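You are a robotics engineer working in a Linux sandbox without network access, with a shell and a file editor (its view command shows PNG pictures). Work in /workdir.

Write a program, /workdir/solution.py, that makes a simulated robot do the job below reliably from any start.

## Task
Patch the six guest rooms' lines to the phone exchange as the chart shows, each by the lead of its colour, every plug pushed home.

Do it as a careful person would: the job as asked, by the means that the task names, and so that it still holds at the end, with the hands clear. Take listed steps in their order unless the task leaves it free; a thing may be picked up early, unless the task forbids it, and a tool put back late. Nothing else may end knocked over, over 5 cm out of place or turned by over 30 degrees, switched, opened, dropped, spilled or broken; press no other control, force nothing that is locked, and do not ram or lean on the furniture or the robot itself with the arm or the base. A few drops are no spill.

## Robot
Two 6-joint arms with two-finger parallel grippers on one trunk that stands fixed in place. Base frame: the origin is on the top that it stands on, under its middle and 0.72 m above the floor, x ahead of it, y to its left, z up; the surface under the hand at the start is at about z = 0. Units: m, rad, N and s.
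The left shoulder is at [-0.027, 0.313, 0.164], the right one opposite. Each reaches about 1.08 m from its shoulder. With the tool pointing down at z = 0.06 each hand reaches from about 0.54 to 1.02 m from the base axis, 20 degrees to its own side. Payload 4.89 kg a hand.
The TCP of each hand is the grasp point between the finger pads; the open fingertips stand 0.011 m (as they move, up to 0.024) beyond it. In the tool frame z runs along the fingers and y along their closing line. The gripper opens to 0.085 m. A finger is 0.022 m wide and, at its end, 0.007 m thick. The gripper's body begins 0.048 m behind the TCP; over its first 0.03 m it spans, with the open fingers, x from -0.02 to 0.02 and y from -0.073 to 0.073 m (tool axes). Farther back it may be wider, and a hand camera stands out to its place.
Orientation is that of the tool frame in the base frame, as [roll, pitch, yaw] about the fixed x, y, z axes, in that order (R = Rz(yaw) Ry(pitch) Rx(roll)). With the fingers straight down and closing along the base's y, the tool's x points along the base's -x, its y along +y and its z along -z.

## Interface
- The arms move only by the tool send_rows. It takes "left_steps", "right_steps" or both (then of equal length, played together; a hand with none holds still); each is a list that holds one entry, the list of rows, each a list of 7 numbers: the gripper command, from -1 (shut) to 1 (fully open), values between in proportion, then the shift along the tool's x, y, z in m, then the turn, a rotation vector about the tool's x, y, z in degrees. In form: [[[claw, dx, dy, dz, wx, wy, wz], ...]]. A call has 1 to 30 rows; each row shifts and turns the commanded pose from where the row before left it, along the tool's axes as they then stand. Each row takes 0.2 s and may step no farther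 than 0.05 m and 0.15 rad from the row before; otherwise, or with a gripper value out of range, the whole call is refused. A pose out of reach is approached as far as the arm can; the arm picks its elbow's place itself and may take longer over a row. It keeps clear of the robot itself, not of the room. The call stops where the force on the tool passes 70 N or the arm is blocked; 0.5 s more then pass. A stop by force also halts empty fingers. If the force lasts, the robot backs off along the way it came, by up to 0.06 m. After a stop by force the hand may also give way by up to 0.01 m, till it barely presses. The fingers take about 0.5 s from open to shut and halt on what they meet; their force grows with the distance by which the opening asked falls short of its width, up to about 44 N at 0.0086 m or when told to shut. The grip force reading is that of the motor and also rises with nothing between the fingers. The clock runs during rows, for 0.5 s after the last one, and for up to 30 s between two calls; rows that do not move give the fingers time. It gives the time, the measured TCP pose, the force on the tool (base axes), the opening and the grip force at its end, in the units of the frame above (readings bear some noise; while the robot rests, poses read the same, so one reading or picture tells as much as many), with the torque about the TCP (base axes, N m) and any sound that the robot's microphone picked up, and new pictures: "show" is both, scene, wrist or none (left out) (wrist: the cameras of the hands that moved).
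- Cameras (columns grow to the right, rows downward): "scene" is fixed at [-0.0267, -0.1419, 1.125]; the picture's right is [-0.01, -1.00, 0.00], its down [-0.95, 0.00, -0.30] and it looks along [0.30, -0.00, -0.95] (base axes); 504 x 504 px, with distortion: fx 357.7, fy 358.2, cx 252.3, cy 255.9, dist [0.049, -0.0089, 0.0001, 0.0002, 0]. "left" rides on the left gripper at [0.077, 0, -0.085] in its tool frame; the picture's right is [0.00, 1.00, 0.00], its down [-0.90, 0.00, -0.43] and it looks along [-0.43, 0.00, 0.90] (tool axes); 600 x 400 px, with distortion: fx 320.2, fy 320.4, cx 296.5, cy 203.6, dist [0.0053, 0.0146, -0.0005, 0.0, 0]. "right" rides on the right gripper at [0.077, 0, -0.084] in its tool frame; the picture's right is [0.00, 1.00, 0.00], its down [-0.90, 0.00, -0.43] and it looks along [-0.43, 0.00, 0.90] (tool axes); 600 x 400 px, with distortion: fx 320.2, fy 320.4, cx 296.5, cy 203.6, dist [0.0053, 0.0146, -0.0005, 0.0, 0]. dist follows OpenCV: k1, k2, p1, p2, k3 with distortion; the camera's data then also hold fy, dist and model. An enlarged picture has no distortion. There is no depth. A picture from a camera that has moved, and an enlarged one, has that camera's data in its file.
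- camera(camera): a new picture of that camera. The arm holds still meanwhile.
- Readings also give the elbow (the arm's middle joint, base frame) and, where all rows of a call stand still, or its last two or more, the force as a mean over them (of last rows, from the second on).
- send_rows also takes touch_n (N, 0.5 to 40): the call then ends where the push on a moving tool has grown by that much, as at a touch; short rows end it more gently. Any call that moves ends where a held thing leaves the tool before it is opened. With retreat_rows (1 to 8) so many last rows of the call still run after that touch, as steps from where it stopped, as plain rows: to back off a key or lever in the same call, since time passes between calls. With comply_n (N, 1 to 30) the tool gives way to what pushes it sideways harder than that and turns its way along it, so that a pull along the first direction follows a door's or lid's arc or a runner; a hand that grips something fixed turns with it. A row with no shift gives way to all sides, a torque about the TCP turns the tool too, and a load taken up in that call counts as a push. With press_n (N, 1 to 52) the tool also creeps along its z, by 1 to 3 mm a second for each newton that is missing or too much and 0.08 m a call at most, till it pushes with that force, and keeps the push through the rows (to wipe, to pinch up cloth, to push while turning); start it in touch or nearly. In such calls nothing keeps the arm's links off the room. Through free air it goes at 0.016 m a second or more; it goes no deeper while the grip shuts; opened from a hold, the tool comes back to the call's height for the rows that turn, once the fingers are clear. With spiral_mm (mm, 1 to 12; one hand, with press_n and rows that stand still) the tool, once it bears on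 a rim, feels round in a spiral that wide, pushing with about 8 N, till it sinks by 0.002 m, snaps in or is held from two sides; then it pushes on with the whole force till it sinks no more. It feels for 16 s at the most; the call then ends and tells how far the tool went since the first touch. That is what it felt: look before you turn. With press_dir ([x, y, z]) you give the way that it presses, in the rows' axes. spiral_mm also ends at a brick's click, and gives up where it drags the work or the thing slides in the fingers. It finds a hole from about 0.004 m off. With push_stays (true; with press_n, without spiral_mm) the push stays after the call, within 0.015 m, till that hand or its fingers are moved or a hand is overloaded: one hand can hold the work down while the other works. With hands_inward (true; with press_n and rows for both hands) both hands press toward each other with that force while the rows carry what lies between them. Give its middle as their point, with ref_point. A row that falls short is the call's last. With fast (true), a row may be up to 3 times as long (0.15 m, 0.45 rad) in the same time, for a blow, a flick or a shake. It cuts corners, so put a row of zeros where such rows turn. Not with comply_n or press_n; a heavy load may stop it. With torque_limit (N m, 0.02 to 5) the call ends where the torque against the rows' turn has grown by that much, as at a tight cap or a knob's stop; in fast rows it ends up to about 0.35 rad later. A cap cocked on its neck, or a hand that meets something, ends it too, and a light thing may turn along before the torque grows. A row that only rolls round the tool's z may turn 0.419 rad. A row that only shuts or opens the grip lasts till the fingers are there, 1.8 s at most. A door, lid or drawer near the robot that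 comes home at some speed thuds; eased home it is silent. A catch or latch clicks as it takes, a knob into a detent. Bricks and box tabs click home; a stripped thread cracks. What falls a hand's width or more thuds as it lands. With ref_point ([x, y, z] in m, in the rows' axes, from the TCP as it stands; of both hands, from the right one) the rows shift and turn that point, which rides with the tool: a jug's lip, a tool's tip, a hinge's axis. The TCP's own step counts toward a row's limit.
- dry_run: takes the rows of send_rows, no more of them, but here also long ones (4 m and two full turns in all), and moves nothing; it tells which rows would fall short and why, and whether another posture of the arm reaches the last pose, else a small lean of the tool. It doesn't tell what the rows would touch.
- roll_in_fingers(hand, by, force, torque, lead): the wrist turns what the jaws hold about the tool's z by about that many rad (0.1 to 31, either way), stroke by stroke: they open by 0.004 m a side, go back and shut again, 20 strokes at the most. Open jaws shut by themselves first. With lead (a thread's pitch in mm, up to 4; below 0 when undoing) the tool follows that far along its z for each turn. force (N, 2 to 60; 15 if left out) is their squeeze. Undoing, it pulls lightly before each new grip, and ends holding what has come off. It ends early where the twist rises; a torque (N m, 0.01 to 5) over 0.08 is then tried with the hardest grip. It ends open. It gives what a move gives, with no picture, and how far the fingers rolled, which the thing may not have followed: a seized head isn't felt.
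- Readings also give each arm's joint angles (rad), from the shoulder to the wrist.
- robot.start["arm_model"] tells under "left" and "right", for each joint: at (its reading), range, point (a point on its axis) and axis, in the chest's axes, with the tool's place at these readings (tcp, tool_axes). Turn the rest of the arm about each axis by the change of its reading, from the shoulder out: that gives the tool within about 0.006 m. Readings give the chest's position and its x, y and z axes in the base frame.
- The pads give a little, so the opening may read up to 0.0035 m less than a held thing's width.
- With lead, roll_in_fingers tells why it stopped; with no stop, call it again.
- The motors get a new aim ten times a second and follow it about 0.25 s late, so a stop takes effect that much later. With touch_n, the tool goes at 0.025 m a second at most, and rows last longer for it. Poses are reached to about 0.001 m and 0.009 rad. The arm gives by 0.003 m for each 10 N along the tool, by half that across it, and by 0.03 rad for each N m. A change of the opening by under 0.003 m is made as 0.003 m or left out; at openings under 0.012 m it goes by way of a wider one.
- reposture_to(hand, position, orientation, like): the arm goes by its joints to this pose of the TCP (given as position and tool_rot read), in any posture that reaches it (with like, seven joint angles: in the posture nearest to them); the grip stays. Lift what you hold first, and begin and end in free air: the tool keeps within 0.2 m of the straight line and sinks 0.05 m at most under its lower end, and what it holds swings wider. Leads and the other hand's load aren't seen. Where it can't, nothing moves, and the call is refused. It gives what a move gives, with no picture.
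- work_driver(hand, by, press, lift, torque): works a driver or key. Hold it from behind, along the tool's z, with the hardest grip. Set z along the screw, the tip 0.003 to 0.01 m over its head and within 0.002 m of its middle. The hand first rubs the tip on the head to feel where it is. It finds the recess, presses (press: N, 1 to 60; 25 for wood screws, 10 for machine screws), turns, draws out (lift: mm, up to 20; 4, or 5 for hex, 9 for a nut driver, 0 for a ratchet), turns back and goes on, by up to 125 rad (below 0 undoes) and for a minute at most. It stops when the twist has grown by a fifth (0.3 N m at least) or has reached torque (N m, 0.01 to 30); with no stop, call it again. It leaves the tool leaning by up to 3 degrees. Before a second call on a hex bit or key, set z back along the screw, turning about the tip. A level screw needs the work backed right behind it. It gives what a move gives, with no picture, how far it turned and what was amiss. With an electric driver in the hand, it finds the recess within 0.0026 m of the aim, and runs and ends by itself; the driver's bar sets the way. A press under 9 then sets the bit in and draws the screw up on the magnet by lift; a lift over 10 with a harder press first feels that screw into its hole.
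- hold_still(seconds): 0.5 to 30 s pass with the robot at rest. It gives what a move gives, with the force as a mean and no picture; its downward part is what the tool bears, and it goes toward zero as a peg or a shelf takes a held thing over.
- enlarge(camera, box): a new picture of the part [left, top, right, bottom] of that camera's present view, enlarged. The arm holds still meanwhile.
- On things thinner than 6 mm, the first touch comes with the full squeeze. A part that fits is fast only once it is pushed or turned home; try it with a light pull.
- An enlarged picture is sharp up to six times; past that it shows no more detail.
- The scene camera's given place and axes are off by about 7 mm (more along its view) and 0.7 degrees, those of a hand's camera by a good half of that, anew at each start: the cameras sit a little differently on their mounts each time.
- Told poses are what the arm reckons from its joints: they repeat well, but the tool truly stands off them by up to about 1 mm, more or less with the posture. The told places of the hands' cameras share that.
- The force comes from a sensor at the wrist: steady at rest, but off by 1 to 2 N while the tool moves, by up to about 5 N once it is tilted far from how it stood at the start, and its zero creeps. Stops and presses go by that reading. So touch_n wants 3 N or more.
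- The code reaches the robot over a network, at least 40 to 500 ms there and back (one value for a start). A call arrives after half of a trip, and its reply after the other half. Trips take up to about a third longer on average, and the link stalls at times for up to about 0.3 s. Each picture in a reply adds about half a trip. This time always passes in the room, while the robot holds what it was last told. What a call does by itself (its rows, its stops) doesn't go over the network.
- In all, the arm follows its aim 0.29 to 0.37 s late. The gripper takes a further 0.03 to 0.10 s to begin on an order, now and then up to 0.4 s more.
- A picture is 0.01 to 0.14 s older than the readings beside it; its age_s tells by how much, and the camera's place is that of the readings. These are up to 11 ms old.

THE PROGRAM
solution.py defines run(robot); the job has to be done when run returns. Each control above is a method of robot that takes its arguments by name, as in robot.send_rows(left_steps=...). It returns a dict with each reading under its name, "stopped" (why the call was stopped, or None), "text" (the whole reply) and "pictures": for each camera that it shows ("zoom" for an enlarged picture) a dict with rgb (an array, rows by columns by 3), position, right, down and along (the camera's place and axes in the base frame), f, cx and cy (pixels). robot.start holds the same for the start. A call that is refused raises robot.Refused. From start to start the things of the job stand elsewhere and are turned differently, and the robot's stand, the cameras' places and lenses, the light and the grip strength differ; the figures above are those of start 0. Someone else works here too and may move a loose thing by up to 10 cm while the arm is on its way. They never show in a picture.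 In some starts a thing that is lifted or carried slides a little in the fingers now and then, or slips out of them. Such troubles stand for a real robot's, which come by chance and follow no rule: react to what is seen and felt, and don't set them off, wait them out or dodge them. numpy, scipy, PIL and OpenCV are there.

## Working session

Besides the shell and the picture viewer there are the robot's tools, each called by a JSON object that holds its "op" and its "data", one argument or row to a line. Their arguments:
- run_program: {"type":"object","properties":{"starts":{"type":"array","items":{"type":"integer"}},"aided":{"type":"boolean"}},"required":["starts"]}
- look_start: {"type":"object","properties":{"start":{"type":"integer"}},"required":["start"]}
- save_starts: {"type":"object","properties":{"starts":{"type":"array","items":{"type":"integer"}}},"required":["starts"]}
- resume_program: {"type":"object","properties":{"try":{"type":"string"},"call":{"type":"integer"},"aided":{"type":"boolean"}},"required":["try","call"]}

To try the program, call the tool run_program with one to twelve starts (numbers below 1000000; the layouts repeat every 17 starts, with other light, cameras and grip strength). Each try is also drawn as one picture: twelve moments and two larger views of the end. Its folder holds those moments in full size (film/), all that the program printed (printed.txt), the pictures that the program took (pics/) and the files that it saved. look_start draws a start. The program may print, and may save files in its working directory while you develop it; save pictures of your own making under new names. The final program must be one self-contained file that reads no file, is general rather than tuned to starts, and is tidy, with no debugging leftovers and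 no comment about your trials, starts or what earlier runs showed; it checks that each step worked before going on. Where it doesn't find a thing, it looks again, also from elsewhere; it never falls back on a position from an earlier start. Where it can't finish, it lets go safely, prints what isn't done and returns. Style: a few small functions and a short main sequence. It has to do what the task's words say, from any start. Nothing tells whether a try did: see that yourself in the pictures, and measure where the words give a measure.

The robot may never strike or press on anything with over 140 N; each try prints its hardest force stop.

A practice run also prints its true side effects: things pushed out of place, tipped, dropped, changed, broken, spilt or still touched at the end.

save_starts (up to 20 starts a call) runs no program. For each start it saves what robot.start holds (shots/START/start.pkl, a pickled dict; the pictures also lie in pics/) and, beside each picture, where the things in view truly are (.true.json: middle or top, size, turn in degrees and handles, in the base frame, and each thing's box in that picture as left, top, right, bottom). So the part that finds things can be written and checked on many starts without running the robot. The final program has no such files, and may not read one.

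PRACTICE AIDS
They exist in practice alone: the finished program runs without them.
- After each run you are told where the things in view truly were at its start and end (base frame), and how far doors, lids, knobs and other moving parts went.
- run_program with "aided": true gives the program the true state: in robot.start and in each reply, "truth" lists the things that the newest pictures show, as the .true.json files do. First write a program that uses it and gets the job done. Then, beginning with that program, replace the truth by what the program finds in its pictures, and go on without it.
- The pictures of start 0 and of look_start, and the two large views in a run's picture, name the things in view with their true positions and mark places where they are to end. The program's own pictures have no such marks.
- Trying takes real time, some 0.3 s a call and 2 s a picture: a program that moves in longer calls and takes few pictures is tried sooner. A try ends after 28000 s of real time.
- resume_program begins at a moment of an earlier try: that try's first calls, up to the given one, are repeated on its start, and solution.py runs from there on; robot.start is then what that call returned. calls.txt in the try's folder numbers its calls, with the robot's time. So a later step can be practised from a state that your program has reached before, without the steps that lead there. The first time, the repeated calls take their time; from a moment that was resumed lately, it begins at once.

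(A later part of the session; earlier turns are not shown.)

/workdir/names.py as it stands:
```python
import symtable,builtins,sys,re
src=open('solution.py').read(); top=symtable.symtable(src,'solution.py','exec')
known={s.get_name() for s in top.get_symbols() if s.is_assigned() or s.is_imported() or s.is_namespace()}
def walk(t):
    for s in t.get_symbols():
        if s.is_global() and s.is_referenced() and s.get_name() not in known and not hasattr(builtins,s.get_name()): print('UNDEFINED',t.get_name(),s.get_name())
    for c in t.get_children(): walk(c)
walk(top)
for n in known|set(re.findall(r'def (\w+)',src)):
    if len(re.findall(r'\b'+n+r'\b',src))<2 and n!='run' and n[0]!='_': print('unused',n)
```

View /workdir/v/a.png

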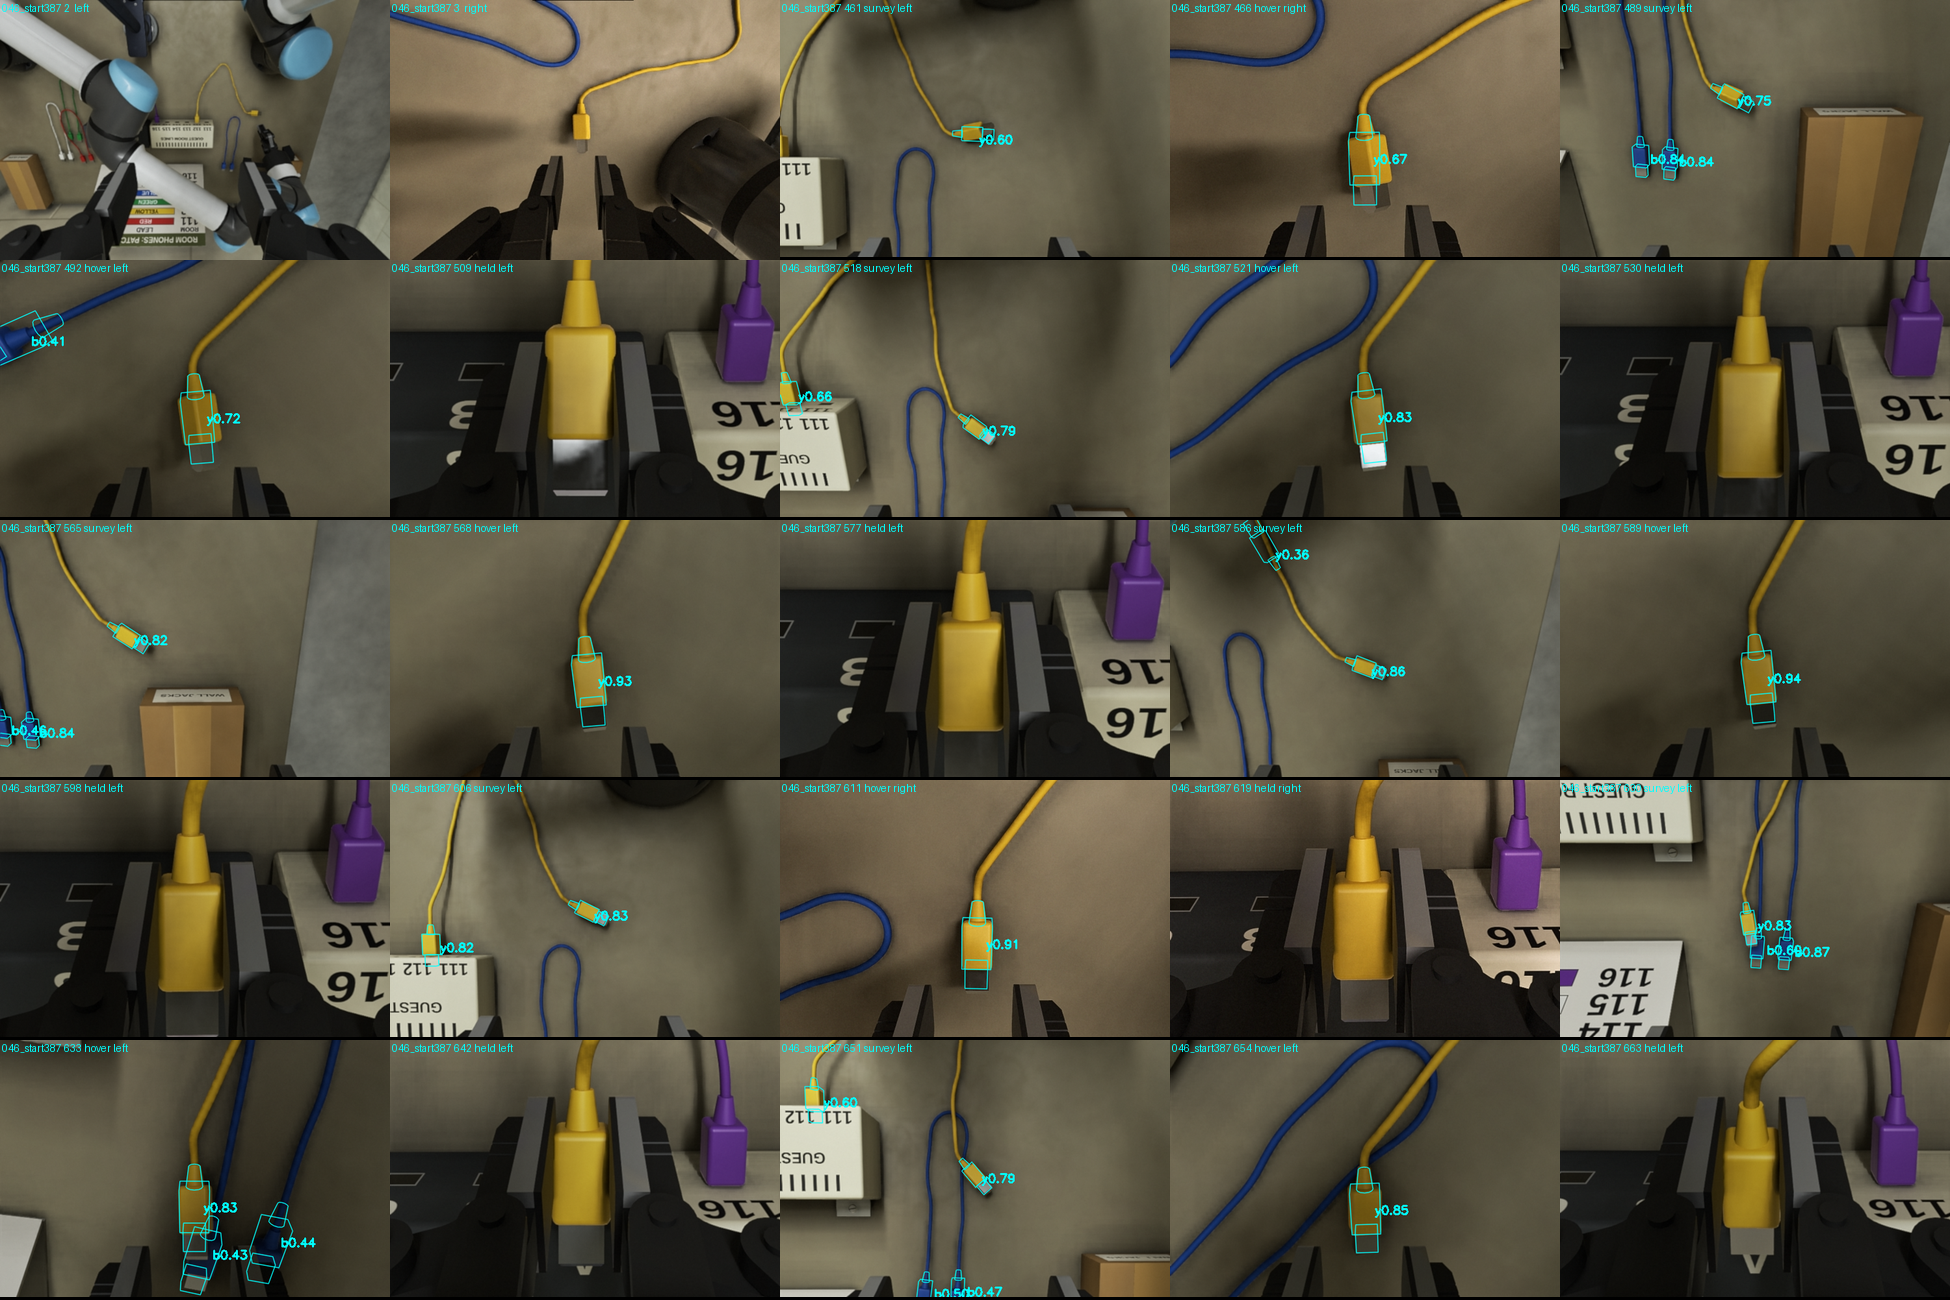

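```bash
cd /workdir && ls && wc -l src/*.py && cat fin.sh mk.sh rs.py
```

```text
cal.pkl
chart.pkl
dev0.py
devlib.py
e1.py
e10.py
e11.py
e12.py
e2.py
e3.py
e4.py
e5.py
e6.py
e7.py
e8.py
e9.py
ed.py
endpics.py
fin.sh
final_v12.py
final_v13.py
held.pkl
hv.py
ins.sh
lg.py
lg.sh
mk.sh
mont.py
names.py
o0.txt
o1.txt
pics
rs.py
runs
sh.py
shots
solution.py
src
src_v1
src_v10
src_v11
src_v12
src_v13
src_v14
src_v2
src_v3
src_v4
src_v5
src_v6
src_v7
src_v8
src_v9
st.py
start0
sv.py
t1.py
t10.py
t11.py
t12.py
t13.py
t14.py
t15.py
t16.py
t17.py
t18.py
t19.py
t2.py
t20.py
t21.py
t22.py
t23.py
t24.py
t25.py
t26.py
t27.py
t28.py
t29.py
t3.py
t30.py
t31.py
t32.py
t33.py
t34.py
t35.py
t4.py
t40.py
t41.py
t5.py
t6.py
t7.py
t8.py
t9.py
v
  105 src/a_base.py
  163 src/b_arm.py
   89 src/c_boxes.py
   43 src/collect.py
   73 src/d_chart.py
   44 src/dev_log.py
  199 src/e_leads.py
   45 src/e_leadz_held.py
  365 src/f_desk.py
  770 src/g_work.py
   23 src/reach.py
 1919 total
cd /workdir; cat src/[a-z]_*.py | grep -v '# DEV$' > solution.py; python3 names.py
cd /workdir; cat src/[a-z]_*.py src/dev_log.py $1 > solution.py; python3 names.py
"""rs.py RUN CALL 'code': build solution.py that resumes with the logged knowledge."""
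from devlib import *
import os,textwrap
run,n,code=sys.argv[1],int(sys.argv[2]),sys.argv[3]
L=pics(run); desk,S,l=desk_at(run,n); st=pickle.load(open('shots/0/start.pkl','rb'))
K={s:[x for x in L if x['side']==s and x.get('tint') is not None][0] for s in('left','right')}
T=open('runs/'+run+'/out.txt').read(); m=re.findall(r'chart \S+ \[\s*(\S+)\s+(\S+)\s*\] (\S+)',T)[-1]
seen={}
for x in [x for x in L if x['tag']=='survey' and x['n']<=l['n']][:4]+[l]:
    seen.update({p.colour:p.frame[:3,3].tolist() for p in sight_of(x).plugs if p.is_clear})
D=dict(arms={s:[K[s]['mount'].tolist(),np.array(K[s]['boxes']).tolist(),K[s]['tint'].tolist()] for s in K},chart=[float(v) for v in m],
  model={s:{'point':np.array(st['arm_model'][s]['point']).tolist()} for s in K},seen=seen,
  hands=[[(a.side=='right',[i for i,g in enumerate(JACK_GRIPS) if g is h][0]) for a,h in desk.hands[j]] for j in ALL_JACKS],
  wanted=[desk.wanted[j] for j in ALL_JACKS],seated=[j in desk.seated for j in ALL_JACKS])
open('v/x.txt','w').write(f'''
D = {D!r}
def run(robot):
    robot = Tap(robot); now = robot.hold_still(seconds=0.5); robot.start = dict(now, arm_model=D['model'])
    desk = Desk(robot); robot.desk = desk; robot.n += {n}
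    for a in desk.arms:
        a.mount, a.boxes, a.table_tint = map(np.array, D['arms'][a.side]); a.aim = a.place_for(a.frame); a.gap = float(a.read('finger_gap').clip(0.018, 0.085))
        if apart(a.frame, frame_of(rest_place(a))) < 0.02: desk.working.discard(a)
    b = np.mean(desk.arms[1].boxes, 0); desk.middle = pose((*b[:2, 3], 0), yaw_of(b))
    desk.solids = [*map(box_solid, desk.arms[1].boxes), chart_solid(pose((*D['chart'][:2], 0), D['chart'][2]))]
    desk.last_seen = {{c: np.array(p) for c, p in D['seen'].items()}}
    for j, h, w, s in zip(ALL_JACKS, D['hands'], D['wanted'], D['seated']):
        desk.hands[j] = [(desk.arms[r], JACK_GRIPS[i]) for r, i in h]; desk.wanted[j] = w
        if s: desk.seat(j)
'''+textwrap.indent(code,'    ')+'\n')
os.system('sh mk.sh v/x.txt'); print(D['seated'])
```

```bash
cd /workdir && cat src/a_*.py src/b_*.py
```

```text
"""Patch the guest rooms' lines to the phone exchange as the chart shows.

The hand cameras find the jack boxes, calibrate themselves on the jacks and read the chart. Then each
plug is found by its colour, taken, measured in the fingers and pushed into its jack until it snaps in.
A plug that lies badly is first laid down anew, and one on its side is righted by passing it from hand
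to hand. At the end the jacks are inspected from above.
"""
import contextlib
import functools
import itertools
from dataclasses import dataclass, replace

import cv2
import numpy as np
from scipy import ndimage
from scipy.optimize import least_squares, linear_sum_assignment
from scipy.spatial import ConvexHull
from scipy.spatial.distance import cdist
from scipy.spatial.transform import Rotation

MM = 0.001


class Trouble(Exception):
    """A step did not work."""


# ---------------------------------------------------------------- poses and pictures

def pose(position=(0, 0, 0), yaw=0.0, pitch=0.0, roll=0.0):
    """A 4 x 4 transform; the angles are in degrees."""
    result = np.eye(4)
    result[:3, :3] = Rotation.from_euler("xyz", [roll, pitch, yaw], degrees=True).as_matrix()
    result[:3, 3] = position
    return result


def shift(x=0.0, y=0.0, z=0.0):
    result = np.eye(4)
    result[:3, 3] = x, y, z
    return result


def inv(frame):
    return np.linalg.inv(frame)


def apply(frame, points):
    return np.asarray(points, float) @ frame[:3, :3].T + frame[:3, 3]


def apart(frame, other):
    return np.linalg.norm(frame[:3, 3] - other[:3, 3])


def yaw_of(frame):
    return np.degrees(np.arctan2(-frame[0, 1], frame[1, 1]))


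def wrap(angle):
    return (angle + 180.0) % 360.0 - 180.0


def grid(*axes):
    return np.stack(np.meshgrid(*axes, indexing="ij"), -1)


def sample(image, pixels):
    """Values of an image at a two-dimensional array of pixel positions."""
    return cv2.remap(image, pixels.astype(np.float32), None, cv2.INTER_LINEAR,
                     borderMode=cv2.BORDER_REPLICATE)


class View:
    """A picture with its camera; `mount` corrects the camera's told pose."""

    def __init__(self, picture, mount):
        self.rgb = np.asarray(picture["rgb"], np.float32)
        self.size = np.array(self.rgb.shape[1::-1])
        self.focal = np.array([picture["f"], picture.get("fy", picture["f"])])
        self.centre = np.array([picture["cx"], picture["cy"]])
        if picture.get("dist") is not None:
            matrix = np.vstack([np.column_stack([np.diag(self.focal), self.centre]), [0, 0, 1]])
            self.rgb = cv2.undistort(self.rgb, matrix, np.asarray(picture["dist"], float))
        axes = np.column_stack([picture["right"], picture["down"], picture["along"]])
        self.told = pose(picture["position"])
        self.told[:3, :3] = Rotation.from_matrix(axes).as_matrix()
        self.frame = self.told @ mount

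    def project(self, points):
        local = (np.asarray(points) - self.frame[:3, 3]) @ self.frame[:3, :3]
        return self.centre + self.focal * local[..., :2] / np.maximum(local[..., 2:], 1e-3)

    def shows(self, points, margin=0):
        pixels = self.project(points)
        return np.all((pixels >= margin) & (pixels <= self.size - 1 - margin), -1)

    def rays(self, pixels):
        flat = (np.asarray(pixels, float) - self.centre) / self.focal
        return np.concatenate([flat, np.ones_like(flat[..., :1])], -1) @ self.frame[:3, :3].T

    def at_height(self, pixels, z):
        """Where the rays through these pixels meet the level plane at height z."""
        rays = self.rays(pixels)
        return self.frame[:3, 3] + rays * (z - self.frame[2, 3]) / np.minimum(rays[..., 2:], -1e-3)


# ---------------------------------------------------------------- the arms

# A hand's frame lies where the fingers hold a plug: x ahead (away from the camera), z up the
# fingers. A "place" is that frame as (x, y, z, yaw, pitch, roll), with the yaw not wrapped.
TOOL_IN_HAND = pose((0, 0, 21 * MM), pitch=180)
FULL_GAP, MOST_ROWS, MOST_HEADING = 85 * MM, 30, 130
WRIST, WRIST_LINK, WRIST_OFFSET = (0, 0, 0.263), 0.1, 0.127
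SHOULDER_LEVEL, SHOULDER_OFFSET, UPPER_ARM, FOREARM, LINK_RADIUS = 0.164, 0.138, 0.425, 0.392, 0.06


def frame_of(place):
    return pose(place[:3], *place[3:])


def place_of(frame, near_yaw=0.0):
    roll, pitch, yaw = Rotation.from_matrix(frame[:3, :3]).as_euler("xyz", degrees=True)
    return np.array([*frame[:3, 3], near_yaw + wrap(yaw - near_yaw), pitch, roll])


def at_level(place, z):
    return np.array([*place[:2], z, *place[3:]])


def twist(vector):
    """The transform of a shift and a rotation vector."""
    result = shift(*vector[:3])
    result[:3, :3] = cv2.Rodrigues(np.array(vector[3:6], float))[0]
    return result


class Arm:
    """One arm with its gripper and camera."""

    def __init__(self, robot, side):
        self.robot, self.side = robot, side
        self.sign = 1 if side == "left" else -1
        self.reply = robot.start
        self.base = np.array(robot.start["arm_model"][side]["point"][0][:2])
        self.gap = FULL_GAP
        self.heard, self.way_back = "", []
        self.mount, self.boxes, self.table_tint = np.eye(4), None, None
        self.aim = place_of(self.frame)
        self.first_view = View(robot.camera(camera=side)["pictures"][side], self.mount)
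        self.camera_in_hand = inv(self.frame) @ self.first_view.told

    def read(self, name):
        return np.array(self.reply[f"{self.side}_{name}"])

    @property
    def frame(self):
        tool = pose(self.read("position"), *np.degrees(self.read("tool_rot")[::-1]))
        return tool @ inv(TOOL_IN_HAND)

    def radius(self, frame):
        """How far the wrist stands from the arm's base with the hand at this frame."""
        return np.linalg.norm(apply(frame, WRIST)[:2] - self.base)

    def heading(self, frame):
        x, y = apply(frame, WRIST)[:2] - self.base
        return np.degrees(np.arctan2(y, x) + self.sign * np.arcsin(min(1, WRIST_OFFSET / np.hypot(x, y))))

    def place_for(self, frame):
        """The frame as a place, with the yaw that keeps the wrist within its range."""
        return place_of(frame, self.heading(frame))

    def joints(self, frame):
        """The arm's corners from shoulder to wrist with the hand at this frame; None if out of reach."""
        plane = pose((*self.base, SHOULDER_LEVEL), self.heading(frame))
        link = np.cross(plane[:3, 1], frame[:3, 2])
        out, side, up = apply(inv(plane), apply(frame, WRIST) - WRIST_LINK * link / np.linalg.norm(link))
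        span = np.hypot(out, up)
        if not 0.11 < span < UPPER_ARM + FOREARM - 0.01 or abs(yaw_of(plane)) > MOST_HEADING:
            return None
        lift = np.arctan2(up, out) + np.arccos((UPPER_ARM ** 2 + span ** 2 - FOREARM ** 2) / (2 * UPPER_ARM * span))
        x, y, z = UPPER_ARM * np.cos(lift), -self.sign * SHOULDER_OFFSET, UPPER_ARM * np.sin(lift)
        return apply(plane, [(0, 0, 0), (0, y, 0), (x, y, z), (x, 0, z), (out, 0, up), (out, side, up)])

    def path(self, places, step, turn, first=None):
        """The way from the present aim or a first place through these places, cut into steps."""
        path = []
        for start, end in zip([self.aim if first is None else first, *places], places):
            change = np.subtract(end, start)
            count = max(1, np.linalg.norm(change[:3]) / step, np.linalg.norm(change[3:]) / turn)
            path += list(np.linspace(start, end, int(np.ceil(count)) + 1)[1:])
        return path

    def rows(self, path):
        rows, tool = [], frame_of(self.aim) @ TOOL_IN_HAND
        for place in path:
            move = inv(tool) @ frame_of(place) @ TOOL_IN_HAND
            way = move[:3, 3].round(4)
            angles = Rotation.from_matrix(move[:3, :3]).as_rotvec(degrees=True).round(2)
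            rows.append([2 * float(self.gap) / FULL_GAP - 1, *way.tolist(), *angles.tolist()])
            tool = tool @ twist([*way, *np.radians(angles)])
        return rows

    def can_reach(self, *places):
        paths = [self.path(places, 0.02 * coarse, 8 * coarse) for coarse in (1, 1.5, 2.2, 3.5, 8)]
        rows = self.rows(next((path for path in paths if len(path) <= MOST_ROWS), paths[-1]))
        try:
            reply = self.robot.dry_run(**{f"{self.side}_steps": [rows]})
        except self.robot.Refused:
            return False
        return "would fall short" not in reply["text"]

    def move(self, *places, step=0.04, turn=6.5, **options):
        """Go through the places; tells whether the last was reached without a stop."""
        path = [self.aim, *self.path(places, step, turn)]
        rows = self.rows(path[1:])
        for first in range(0, len(rows), MOST_ROWS):
            self.reply = self.robot.send_rows(**{f"{self.side}_steps": [rows[first:first + MOST_ROWS]]}, **options)
            self.heard += " ".join(line for line in self.reply["text"].splitlines() if "heard" in line)
            if self.reply["stopped"] or "out of reach" in self.reply["text"]:
                misses = [apart(frame_of(place), self.frame) + abs(wrap(place[3] - yaw_of(self.frame))) * MM
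                          for place in path]
                self.way_back = path[np.argmin(misses)::-1]
                self.aim = place_of(self.frame, self.way_back[0][3])
                return False
        self.aim = np.array(places[-1], float)
        return True

    def go(self, *places, **options):
        """A move through free air, after which the reading corrects the aim."""
        arrived = self.move(*places, **options)
        error = place_of(self.frame, self.aim[3]) - self.aim
        self.aim = self.aim + error * np.where(np.abs(error) > [1.5 * MM] * 3 + [0.8] * 3, 1.0, 0.35)
        return arrived

    def go_back(self, **options):
        """After a stop, ease off and return the way the hand came."""
        way = self.way_back
        self.go(*way[:2], step=5 * MM)
        self.go(*way[2:], way[-1], **options)

    def go_or_return(self, *places, **options):
        arrived = self.go(*places, **options)
        if not arrived:
            self.go_back(**options)
        return arrived

    def set_gap(self, gap):
        self.gap, self.heard = gap, ""
        self.move(self.aim)

    def viewpoint(self, point, distance, yaw=0.0, pitch=0.0, slant=18.0):
        """The place from which the camera sees a point at `slant` degrees to the fingers."""
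        sight = distance * np.array([np.sin(np.radians(slant)), 0, -np.cos(np.radians(slant))])
        offset = self.camera_in_hand[:3, 3] + sight
        return place_of(pose(point, yaw, pitch) @ shift(*-offset), yaw)

    def look(self, points=None):
        """A picture from the hand's camera, enlarged to the given points."""
        if points is None:
            return View(self.robot.camera(camera=self.side)["pictures"][self.side], self.mount)
        whole = self.first_view
        whole.frame = self.frame @ self.camera_in_hand @ self.mount
        pixels = whole.project(np.reshape(points, (-1, 3)))
        size = whole.size * np.clip(np.max(np.ptp(pixels, axis=0) / whole.size), 0.18, 0.95)
        corner = np.clip((pixels.min(0) + pixels.max(0) - size) / 2, 0, whole.size - size)
        box = [int(round(edge)) for edge in (*corner, *(corner + size))]
        return View(self.robot.enlarge(camera=self.side, box=box)["pictures"]["zoom"], self.mount)
```

```bash
cd /workdir && cat src/c_boxes.py src/d_chart.py src/e_leads.py src/e_leadz_held.py
```

```text
# ---------------------------------------------------------------- the two jack boxes

# A box's frame lies on the table under the middle of its face; x points into the jacks.
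BOX_WIDTH, BOX_DEPTH, BOX_HEIGHT, BOX_SPACING = 0.222, 0.090, 0.062, 0.234
JACKS = np.array([[0, (2.5 - n) * 36 * MM, 30 * MM] for n in range(6)])
JACK_HALF_SIZE = np.array([6.7, 4.9]) * MM
GUESTS, EXCHANGE = 0, 1


def log_grey(view):
    return np.log(view.rgb.mean(2) + 8)


def detail(image, fine, coarse):
    image = image.astype(np.float32)
    return cv2.GaussianBlur(image, (0, 0), fine) - cv2.GaussianBlur(image, (0, 0), coarse)


def find_boxes(view):
    """Best match of the pale guest box beside the dark exchange: score and frame between them."""
    cell = 2.5 * MM
    xs, ys = np.arange(0.15, 0.60, cell), np.arange(-0.58, 0.58, cell)
    tx, ty = np.arange(0, BOX_DEPTH + 0.02, cell), np.arange(-0.25, 0.251, cell)
    x, y = tx[:, None], np.abs(np.abs(ty) - BOX_SPACING / 2)
    labels = (np.abs(x - 0.012) < 0.007) & (np.abs(y % 0.036 - 0.018) < np.where(ty > 0, 0.014, 0.006))
    titles = (np.abs(x - 0.051) < 0.006) & (y < 0.077)
    tops = (x < BOX_DEPTH) & (y < BOX_WIDTH / 2)
    template = detail(tops * np.where(ty > 0, 0.7, -0.8) * (1 - 0.9 * (labels | titles)), 1, 4)
    plane, grey, found = grid(xs, ys, [BOX_HEIGHT])[:, :, 0], log_grey(view), []
    for yaw in np.arange(-15, 15.1, 1.0):
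        top = detail(sample(grey, view.project(apply(pose(yaw=yaw), plane))), 1, 4)
        _, score, _, (col, row) = cv2.minMaxLoc(cv2.matchTemplate(top, template, cv2.TM_CCOEFF_NORMED))
        found.append((score, pose(yaw=yaw) @ shift(xs[row] - tx[0], ys[col] - ty[0])))
    return max(found, key=lambda item: item[0])


def peak(scores):
    """The highest score and its (row, column), between the cells."""
    row, col = np.add(np.unravel_index(scores[1:-1, 1:-1].argmax(), np.subtract(scores.shape, 2)), 1)
    lines = np.array([scores[row - 1:row + 2, col], scores[row, col - 1:col + 2]])
    offset = lines @ [-0.5, 0, 0.5] / np.maximum(lines @ [-1, 2, -1], 1e-9)
    return scores[row, col], np.array([row, col]) + np.clip(offset, -1, 1)


def find_jacks(view, box, which, slack):
    """The jacks that show within `slack` of where they are expected, as (number, pixel)."""
    cell = 0.25 * MM
    outside = np.max(np.abs(grid(np.arange(-44, 45), np.arange(-36, 37))) * cell - JACK_HALF_SIZE, -1)
    dark_hole, bright_rim = -1.0 * (outside < 0), (outside < 0.5 * MM) - 1.6 * (outside < -0.5 * MM)
    template = detail(dark_hole if which == GUESTS else bright_rim, 2, 14)
    room = int(slack / cell)
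    face = grid([0], np.arange(-44 - room, 45 + room), np.arange(-36 - room, 37 + room))[0] * cell
    grey, matches = log_grey(view), {}
    for number, jack in enumerate(JACKS):
        if view.shows(apply(box, jack), margin=20):
            patch = sample(grey, view.project(apply(box, jack + face)))
            matches[number] = cv2.matchTemplate(detail(patch, 1.5, 14), template, cv2.TM_CCOEFF_NORMED)
    if len(matches) < 3:
        return []
    votes = sum(cv2.dilate(match.clip(0) ** 2, np.ones((13, 13))) for match in matches.values())
    common = peak(cv2.GaussianBlur(votes, (0, 0), 3))[1]
    near = np.abs(grid(*[np.arange(2 * room + 1)] * 2) - common).max(-1) < 16
    peaks = {number: peak(match * near) for number, match in matches.items()}
    return [(number, view.project(apply(box, JACKS[number] + [0, *(at - room) * cell])))
            for number, (score, at) in peaks.items() if score > 0.7]


def adjust(sightings, middle):
    """The camera's mount and the boxes' frames, beside a rough middle, that best explain the jacks seen."""
    spread = np.array([[5, 5, 5, 7, 7, 7], [12, 12, 0.4, 1.5, 0.1, 20], [3, 3, 0.3, 1.5, 0.1, 10]]) * MM

    def unpack(values):
        mount, both, each = values.reshape(3, 6) * spread
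        return twist(mount), [middle @ twist(both) @ shift(y=side * BOX_SPACING / 2) @ twist(side * each)
                              for side in (1, -1)]

    def misfit(values):
        mount, boxes = unpack(values)
        errors = [values]
        for view, which, jacks in sightings:
            view.frame = view.told @ mount
            errors += [(view.project(apply(boxes[which], JACKS[number])) - pixel) / view.focal / 0.0015
                       for number, pixel in jacks]
        return np.concatenate(errors)

    fit = least_squares(misfit, np.zeros(18), loss="soft_l1", f_scale=2, ftol=1e-4)
    return *unpack(fit.x), np.sqrt(np.sum(fit.fun[18:] ** 2) / max(len(fit.fun) - 18, 1))


# ---------------------------------------------------------------- the chart

# The chart's frame lies on the table under the middle of its lower edge; x of SHEET runs up it.
SHEET = pose((0, 0, 4 * MM), pitch=-60)
CHART_WIDTH, CHART_LENGTH, CHART_DEPTH = 0.42, 0.30, 0.22
CHART_ROWS = 0.052 + 0.034 * np.arange(6)
DIGIT_COLUMN, LETTER_COLUMN = 0.135, -0.143
INKS = {"red": (0.85, 0.2, 0.2), "yellow": (1.0, 0.8, 0.2), "green": (0.2, 0.62, 0.3),
        "blue": (0.15, 0.35, 0.75), "purple": (0.55, 0.22, 0.7), "white": (1.0, 1.0, 1.0)}


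def find_chart(view, middle):
    """Best match of the chart's print somewhere behind the boxes: score and frame."""
    cell = 3 * MM
    ups, ys = np.arange(0.03, 0.29, cell), np.arange(-160, 161) * cell
    up, y = ups[:, None], ys[np.abs(ys) < 0.2]
    rows = np.abs(up - CHART_ROWS).min(1, keepdims=True) < 0.012
    columns = (np.abs(y) < 0.102) + 0.6 * (np.abs(y - 0.155) < 0.03) + 0.7 * (np.abs(y - LETTER_COLUMN) < 0.011)
    template = detail(-(rows * columns + 0.7 * (up > 0.261)), 1, 8)
    paleness, sheet = np.log(view.rgb.min(2) + 20), apply(SHEET, grid(ups, ys, [0])[:, :, 0])

    def match(x, yaw):
        frame = middle @ pose((x, 0, 0), yaw)
        flat = detail(sample(paleness, view.project(apply(frame, sheet))), 1, 8)
        scores = cv2.matchTemplate(flat, template, cv2.TM_CCOEFF_NORMED)[0]
        return scores.max(), x, yaw, frame @ shift(y=ys[scores.argmax()] - y[0])

    best = (0, 0.2, 0)
    for step, count in ((1, 13), (0.25, 4)):
        steps = step * np.arange(-count, count + 1)
        tries = itertools.product(best[1] + 0.01 * steps, best[2] + 3 * steps[np.abs(steps) < 9])
        best = max((match(x, yaw) for x, yaw in tries), key=lambda item: item[0])
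    return best[0], best[3]


def glyph(ink):
    """The blot of ink nearest to the middle of a patch, stretched to a standard size."""
    labels, count = ndimage.label(ink > (ink.min() + ink.max()) / 2)
    sizes = ndimage.sum_labels(np.outer(*map(np.hanning, ink.shape)), labels, range(1, count + 1))
    shape = ink[ndimage.find_objects(labels)[np.argmax(sizes)]] if count else ink
    shape = detail(cv2.resize(shape, (24, 32), interpolation=cv2.INTER_AREA), 1.2, 12).ravel()
    return (shape - shape.mean()) / (shape.std() * np.sqrt(shape.size) + 1e-9)


def assign(likeness, names):
    """One name for each row, each name used once, and the poorest likeness among them."""
    rows, columns = linear_sum_assignment(likeness, maximize=True)
    return [names[column] for column in columns], likeness[rows, columns].min()


def read_chart(view, chart):
    """For each lead's colour its guest jack and its exchange jack; None if the print is unclear."""
    def patches(y, half_width, half_height):
        area = grid(np.linspace(half_height, -half_height, 64), np.linspace(half_width, -half_width, 64), [0])
        return [sample(view.rgb, view.project(apply(chart @ SHEET, area[:, :, 0] + [row, y, 0])))
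                for row in CHART_ROWS]

    def read_column(y, half_width, signs, font):
        drawn = [cv2.putText(np.zeros((100, 100), np.uint8), sign, (20, 80), font, 3, 255, 10) for sign in signs]
        seen = [glyph(-patch.mean(2)) for patch in patches(y, half_width, 0.017)]
        return assign(np.inner(seen, [glyph(image.astype(np.float32)) for image in drawn]), range(6))

    inks = [np.median(bar, (0, 1)) / np.median(paper, (0, 1))
            for bar, paper in zip(patches(-0.08, 0.012, 0.006), patches(-0.117, 0.006, 0.006))]
    colours, colour_fit = assign(1 - cdist(inks, list(INKS.values())), list(INKS))
    rooms, room_fit = read_column(DIGIT_COLUMN - 0.002, 0.0125, "123456", cv2.FONT_HERSHEY_COMPLEX)
    letters, letter_fit = read_column(LETTER_COLUMN, 0.017, "ABCDEF", cv2.FONT_HERSHEY_DUPLEX)
    print('fits', np.round([colour_fit, room_fit, letter_fit], 2), end=' ')  # DEV
    if min(colour_fit, room_fit, letter_fit) > 0.4:
        return dict(zip(colours, zip(rooms, letters)))
    return None


# ---------------------------------------------------------------- seeing the leads

def block(xs, ys, zs):
    return grid(xs, ys, zs).reshape(-1, 3)


class Solid:
    """A convex obstacle; a coloured one could be mistaken for a lead."""

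    def __init__(self, corners, coloured=True):
        hull = ConvexHull(corners)
        self.planes, self.coloured = hull.equations, coloured
        self.points = np.linspace(corners[hull.simplices], corners[np.roll(hull.simplices, 1, 1)], 12).reshape(-1, 3)

    def distance(self, points):
        return (points @ self.planes[:, :3].T + self.planes[:, 3]).max(-1)


def box_solid(box):
    return Solid(apply(box, block([0, BOX_DEPTH], [-BOX_WIDTH / 2 - MM, BOX_WIDTH / 2 + MM], [0, BOX_HEIGHT])), False)


def chart_solid(chart):
    """The chart with a margin above and the space behind it."""
    sides = [-CHART_WIDTH / 2 - 4 * MM, CHART_WIDTH / 2 + 4 * MM]
    sheet = apply(SHEET, block([-4 * MM, CHART_LENGTH + 0.02], sides, [0]))
    return Solid(apply(chart, [*sheet, *block([CHART_DEPTH], sides, [0, sheet[:, 2].max()])]))


def link_solid(start, end, radius):
    ball = block(*[[-1, -0.4, 0.4, 1]] * 3)
    ball = radius * ball / np.linalg.norm(ball, axis=1, keepdims=True)
    return Solid(np.vstack([start + ball, end + ball]))


def fill_hull(image, pixels, value):
    hull = cv2.convexHull(np.round(np.clip(pixels, -2e4, 2e4) * 16).astype(np.int32))
    return cv2.fillConvexPoly(image, hull, value, cv2.LINE_8, 4)


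def ring(x, radius):
    angles = np.radians(np.arange(0, 360, 30))
    return np.column_stack([np.full(12, x), radius * np.cos(angles), radius * np.sin(angles)])


# A plug's frame lies on its axis where the fingers hold it; x points to its nose.
NOSE_TIP, NOSE_WIDTH, HOME, PLUG_LEVEL = 27.5 * MM, 11.8 * MM, 13 * MM, 7 * MM
BODY = np.vstack([block([-9.3, 14.5], [-7.5, 7.5], [-6, 6]), block([-8.3, 13.5], [-6.5, 6.5], [-7, 7])]) * MM
NOSE = block([14.5, 27.5], [-5.9, 5.9], [-4, 4]) * MM
BOOT = np.vstack([ring(-9, 4.2), ring(-20, 2.8)]) * MM
STUB = np.vstack([ring(-20, 1.8), ring(-28, 1.8)]) * MM

# Tints are log(red / green) and log(green / blue), less those of the table.
COLOURS = list(INKS)
RED, YELLOW, GREEN, BLUE, PURPLE, WHITE, CARTON, BARE, HIDDEN = range(9)
TINTS = {(0.8, -0.08): RED, (0.48, -0.16): RED, (0.02, 0.7): YELLOW, (-0.65, 0.28): GREEN, (-0.45, 0.08): GREEN,
         (-0.45, -0.7): BLUE, (0.33, -0.78): PURPLE, (0.25, -0.55): PURPLE, (0.15, 0.31): CARTON,
         (0, 0): BARE, (0.05, 0.12): BARE, (-0.1, -0.2): BARE, (-0.42, -0.32): BARE}


def tints(rgb):
    return -np.diff(np.log(rgb + 10), axis=-1)


class Sight:
    """A view in which each pixel is labelled as a lead's colour, carton, bare or hidden."""

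    def __init__(self, view, table_tint, solids):
        self.view, self.scale = view, view.focal[0] / view.frame[2, 3]
        rgb = cv2.GaussianBlur(view.rgb, (0, 0), 0.8)
        nearest = cdist((tints(rgb) - table_tint).reshape(-1, 2), list(TINTS)).argmin(1)
        self.labels = np.uint8(list(TINTS.values()))[nearest].reshape(rgb.shape[:2])
        self.mark_hidden(solids)
        self.mark_white(rgb)
        self.mark_cartons()
        self.plugs = [plug for colour in range(len(COLOURS)) for plug in self.find_plugs(colour)]

    def disc(self, width):
        return cv2.getStructuringElement(cv2.MORPH_ELLIPSE, (int(width * self.scale) | 1,) * 2)

    def mark_hidden(self, solids):
        for solid in solids:
            ahead = solid.points[apply(inv(self.view.frame), solid.points)[:, 2] > 0.02]
            if len(ahead):
                covered = fill_hull(0 * self.labels, self.view.project(ahead), 1) > 0
                self.labels[covered & (solid.coloured | (self.labels >= WHITE))] = HIDDEN

    def mark_white(self, rgb):
        plain = (self.labels == BARE) & ~ndimage.binary_dilation(self.labels < WHITE, iterations=3)
        whiteness = self.whiteness(rgb, plain) * plain
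        blue = rgb[..., 2]
        bright = (whiteness > np.where(blue > 235, 0.2, 0.36)) & (blue > np.percentile(blue, 40))
        self.labels[ndimage.binary_propagation(bright, mask=whiteness > 0.2)] = WHITE

    def mark_cartons(self):
        """Keep only the large patches of carton colour, and fill their outlines."""
        brown = self.labels == CARTON
        cores, rims = (cv2.morphologyEx(np.uint8(brown), cv2.MORPH_OPEN, self.disc(width)) for width in (0.02, 0.004))
        cartons = rims & cv2.dilate(cores, self.disc(0.03))
        self.labels[brown] = BARE
        for outline in cv2.findContours(cartons, cv2.RETR_EXTERNAL, cv2.CHAIN_APPROX_SIMPLE)[0]:
            self.labels[(fill_hull(0 * cartons, outline[:, 0], 1) > 0) & (self.labels >= WHITE)] = CARTON

    def whiteness(self, rgb, plain):
        """How much brighter and less tan each pixel is than the plain pixels around it."""
        value = np.log(rgb + 10) @ np.float32([-0.6, 0, 1])
        step = max(1, int(2.5 * MM * self.scale))
        nearest = ndimage.distance_transform_edt(~plain[::step, ::step], return_indices=True)[1]
        around = ndimage.median_filter(value[::step, ::step][tuple(nearest)], 25, mode="nearest")
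        return value - cv2.resize(around, value.shape[::-1])

    def label_at(self, points):
        pixels = np.clip(np.round(self.view.project(points)), 0, self.view.size - 1).astype(int)
        return np.where(self.view.shows(points), self.labels[pixels[..., 1], pixels[..., 0]], HIDDEN)

    def missing_cord(self, colour, frame):
        """The share of the stretch behind a plug in which no thin cord shows."""
        behind = self.label_at(apply(frame, grid(np.arange(-42, -25, 4), np.arange(-14, 15), [-2])[:, :, 0] * MM))
        widths = np.sum(behind == colour, axis=1)
        excused = np.any(behind == HIDDEN, axis=1) & (colour != WHITE)
        return np.mean((widths > 9) + (widths == 0) * np.where(excused, 0.4, 1))

    def fit_plug(self, colour, spot, yaws=range(0, 360, 15)):
        """The plug outline that best covers the colour near a spot: score and frame."""
        cell, half, room = 0.6 * MM, 62, 20
        steps = np.arange(-half - room, half + room + 1) * cell
        area = spot + grid(steps, steps, [0])[:, :, 0]
        labels = self.label_at(area)
        evidence = np.float32(np.where(labels == colour, 1, np.where(labels < BARE, 0, -1)))
        evidence[labels == HIDDEN] = -0.3

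        def match(yaw):
            frame = pose(spot, yaw)
            body, boot, stub, nose = [
                fill_hull(np.zeros((2 * half + 1,) * 2, np.uint8), half + (self.view.at_height(
                    self.view.project(apply(frame, part)), spot[2]) - spot)[:, 1::-1] / cell, 1)
                for part in (BODY, BOOT, STUB, NOSE)]
            inside = body | boot | stub
            halo = (cv2.dilate(body | boot, np.ones((11, 11))) > inside) * np.where(nose, colour != WHITE, 1)
            template = np.float32(inside / inside.sum() - halo / halo.sum()) / 2
            score, at = peak(cv2.matchTemplate(evidence, template, cv2.TM_CCORR))
            frame = shift(*(at - room) * cell) @ frame
            return score - 0.3 * self.missing_cord(colour, frame), yaw, frame

        best = max(map(match, yaws), key=lambda item: item[0])
        best = max(map(match, best[1] + np.arange(-10, 11, 2)), key=lambda item: item[0])
        return Plug(colour, best[2], best[0], self)

    def find_plugs(self, colour):
        """Whatever looks at all like a plug of this colour."""
        cover = cv2.GaussianBlur(np.float32(self.labels == colour), (0, 0), 4 * MM * self.scale)
        blobs, count = ndimage.label((cover > 0.55) & (cover == cv2.dilate(cover, self.disc(0.012))))
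        found = [self.fit_plug(colour, self.view.at_height((column, row), PLUG_LEVEL))
                 for row, column in ndimage.maximum_position(cover, blobs, range(1, count + 1))]
        found += [self.fit_plug(colour, apply(plug.frame, (0, side * 0.02, 0))) for plug in found for side in (1, -1)
                  if plug.score > 0.5 and self.label_at(apply(plug.frame, (0, side * 0.016, 0))) == colour]
        return [plug for plug in found if plug.score > 0.35
                and not any(other.score > plug.score and apart(plug.frame, other.frame) < 0.012 for other in found)]

    def find_cord(self, colour):
        """Frames on the table wherever a lead's cord runs straight, with x along it."""
        points = self.view.at_height(np.argwhere(self.labels == colour)[::2, ::-1], 2 * MM)[:, :2]
        for point in points[np.unique(np.round(points / 0.012), axis=0, return_index=True)[1]]:
            near = points[np.linalg.norm(points - point, axis=1) < 0.014]
            spreads, axes = np.linalg.eigh(np.cov(near.T, bias=True))
            if (0.7 * MM) ** 2 < spreads[0] < (1.9 * MM) ** 2 and spreads[1] > (7 * MM) ** 2:
                yield pose((*near.mean(0), 0), np.degrees(np.arctan2(axes[1, 1], axes[0, 1])))

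    def breaks(self, colour):
        """How often a lead passes under another one; white, which fades beside any colour, counts half."""
        mask = np.uint8(self.labels == colour)
        pieces, _ = ndimage.label(mask, np.ones((3, 3)))
        long = [max(mask[area].shape) > 0.02 * self.scale for area in ndimage.find_objects(pieces)]
        mask = np.uint8([False, *long])[pieces]
        others = cv2.dilate(np.uint8((self.labels <= WHITE) & (self.labels != colour)), self.disc(0.005))
        joined, _ = ndimage.label(mask | cv2.dilate(mask, self.disc(0.016)) & others, np.ones((3, 3)))
        return (sum(long) - len(np.unique(joined[mask > 0]))) / (2 if colour == WHITE else 1)


@dataclass(eq=False)
class Plug:
    colour: int
    frame: np.ndarray
    score: float
    sight: Sight

    def in_view(self):
        return bool(self.sight.view.shows(apply(self.frame, [*BODY, *BOOT])).all())

    @property
    def is_clear(self):
        return bool(self.score > 0.58 and self.in_view)

    def solid(self):
        return Solid(apply(self.frame, [*NOSE, *BODY, *BOOT]))


# ---------------------------------------------------------------- seeing a plug in the fingers

def both_sides(*edges):
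    return [np.multiply(edge, [1, side, 1]) for edge in edges for side in (1, -1)]


EDGES_FROM_BEHIND = both_sides(
    [(26.6, 3, 4), (26.6, 5.5, 4)], [(19, 5.87, 4), (26, 5.87, 4)], [(14.5, 0, 6.6), (14.5, 5, 6.6)],
    [(-8.1, 4.1, -6.6), (-8.1, 5.8, -6.6)], [(-19, 2.9, 0), (-15, 3.4, 0)])
EDGES_FROM_AHEAD = both_sides(
    [(28, 0, 1.5), (28, 4.5, 1.5)], [(26, 0, 4), (26, 5, 4)], [(19, 5.87, 4), (25.5, 5.87, 4)],
    [(15.1, 0, 4), (15.1, 5, 4)], [(-8.1, 4, 6.6), (-8.1, 5.8, 6.6)])

# How a plug comes to sit in the fingers, as x, y and z in mm and its pitch.
LYING_FLAT, ON_ITS_NOSE = (0, 0, 0, 0), (6, 0, 8, 20)


def fit_held_plug(view, expected):
    """How well a plug's edges show near the expected frame, and its shift along x and z and pitch from there."""
    ends = np.array(EDGES_FROM_BEHIND if (inv(expected) @ view.frame)[0, 3] < 0 else EDGES_FROM_AHEAD) * MM
    x, y, z = np.linspace(ends[:, 0], ends[:, 1], 8).T
    lengthwise = ends[:, 0, 0] != ends[:, 1, 0]

    def contrast(moves, blur):
        dx, dy, dz, pitch = (moves * [MM, MM, MM, np.pi / 180]).T[..., None, None]
        points = [dx + x * np.cos(pitch) + z * np.sin(pitch), dy + y, dz + z * np.cos(pitch) - x * np.sin(pitch)]
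        pixels = view.project(apply(expected, np.stack(points, -1))).reshape(len(moves), -1, 2)
        slopes = np.gradient(cv2.GaussianBlur(np.sqrt(view.rgb), (0, 0), blur) * blur, axis=(0, 1))
        down, across = (np.linalg.norm(sample(slope, pixels).reshape(-1, *x.shape, 3).mean(2), axis=2)
                        for slope in slopes)
        return np.log(0.03 + np.where(lengthwise, across, down)).mean(1)

    def search(around, steps, counts, blur):
        tries = grid(*[step * np.arange(-count, count + 1) for step, count in zip(steps, counts)]).reshape(-1, 4)
        moves = around + tries
        scores = contrast(moves, blur) - 0.1 * np.linalg.norm(moves / [3, 2, 3, 6], axis=1)
        return scores.max(), moves[scores.argmax()]

    _, move = max((search(guess, (0.5, 1, 1, 2), (14, 1, 7, 10), 3.5) for guess in (LYING_FLAT, ON_ITS_NOSE)),
                  key=lambda item: item[0])
    _, move = search(move, (0.25, 0.2, 0.5, 0.7), (12, 3, 6, 5), 1.8)
    score, move = search(move, (0.1, 0.1, 0.2, 0.3), (12, 2, 5, 5), 1.3)
    return score, move[0] * MM, move[2] * MM, move[3]
```

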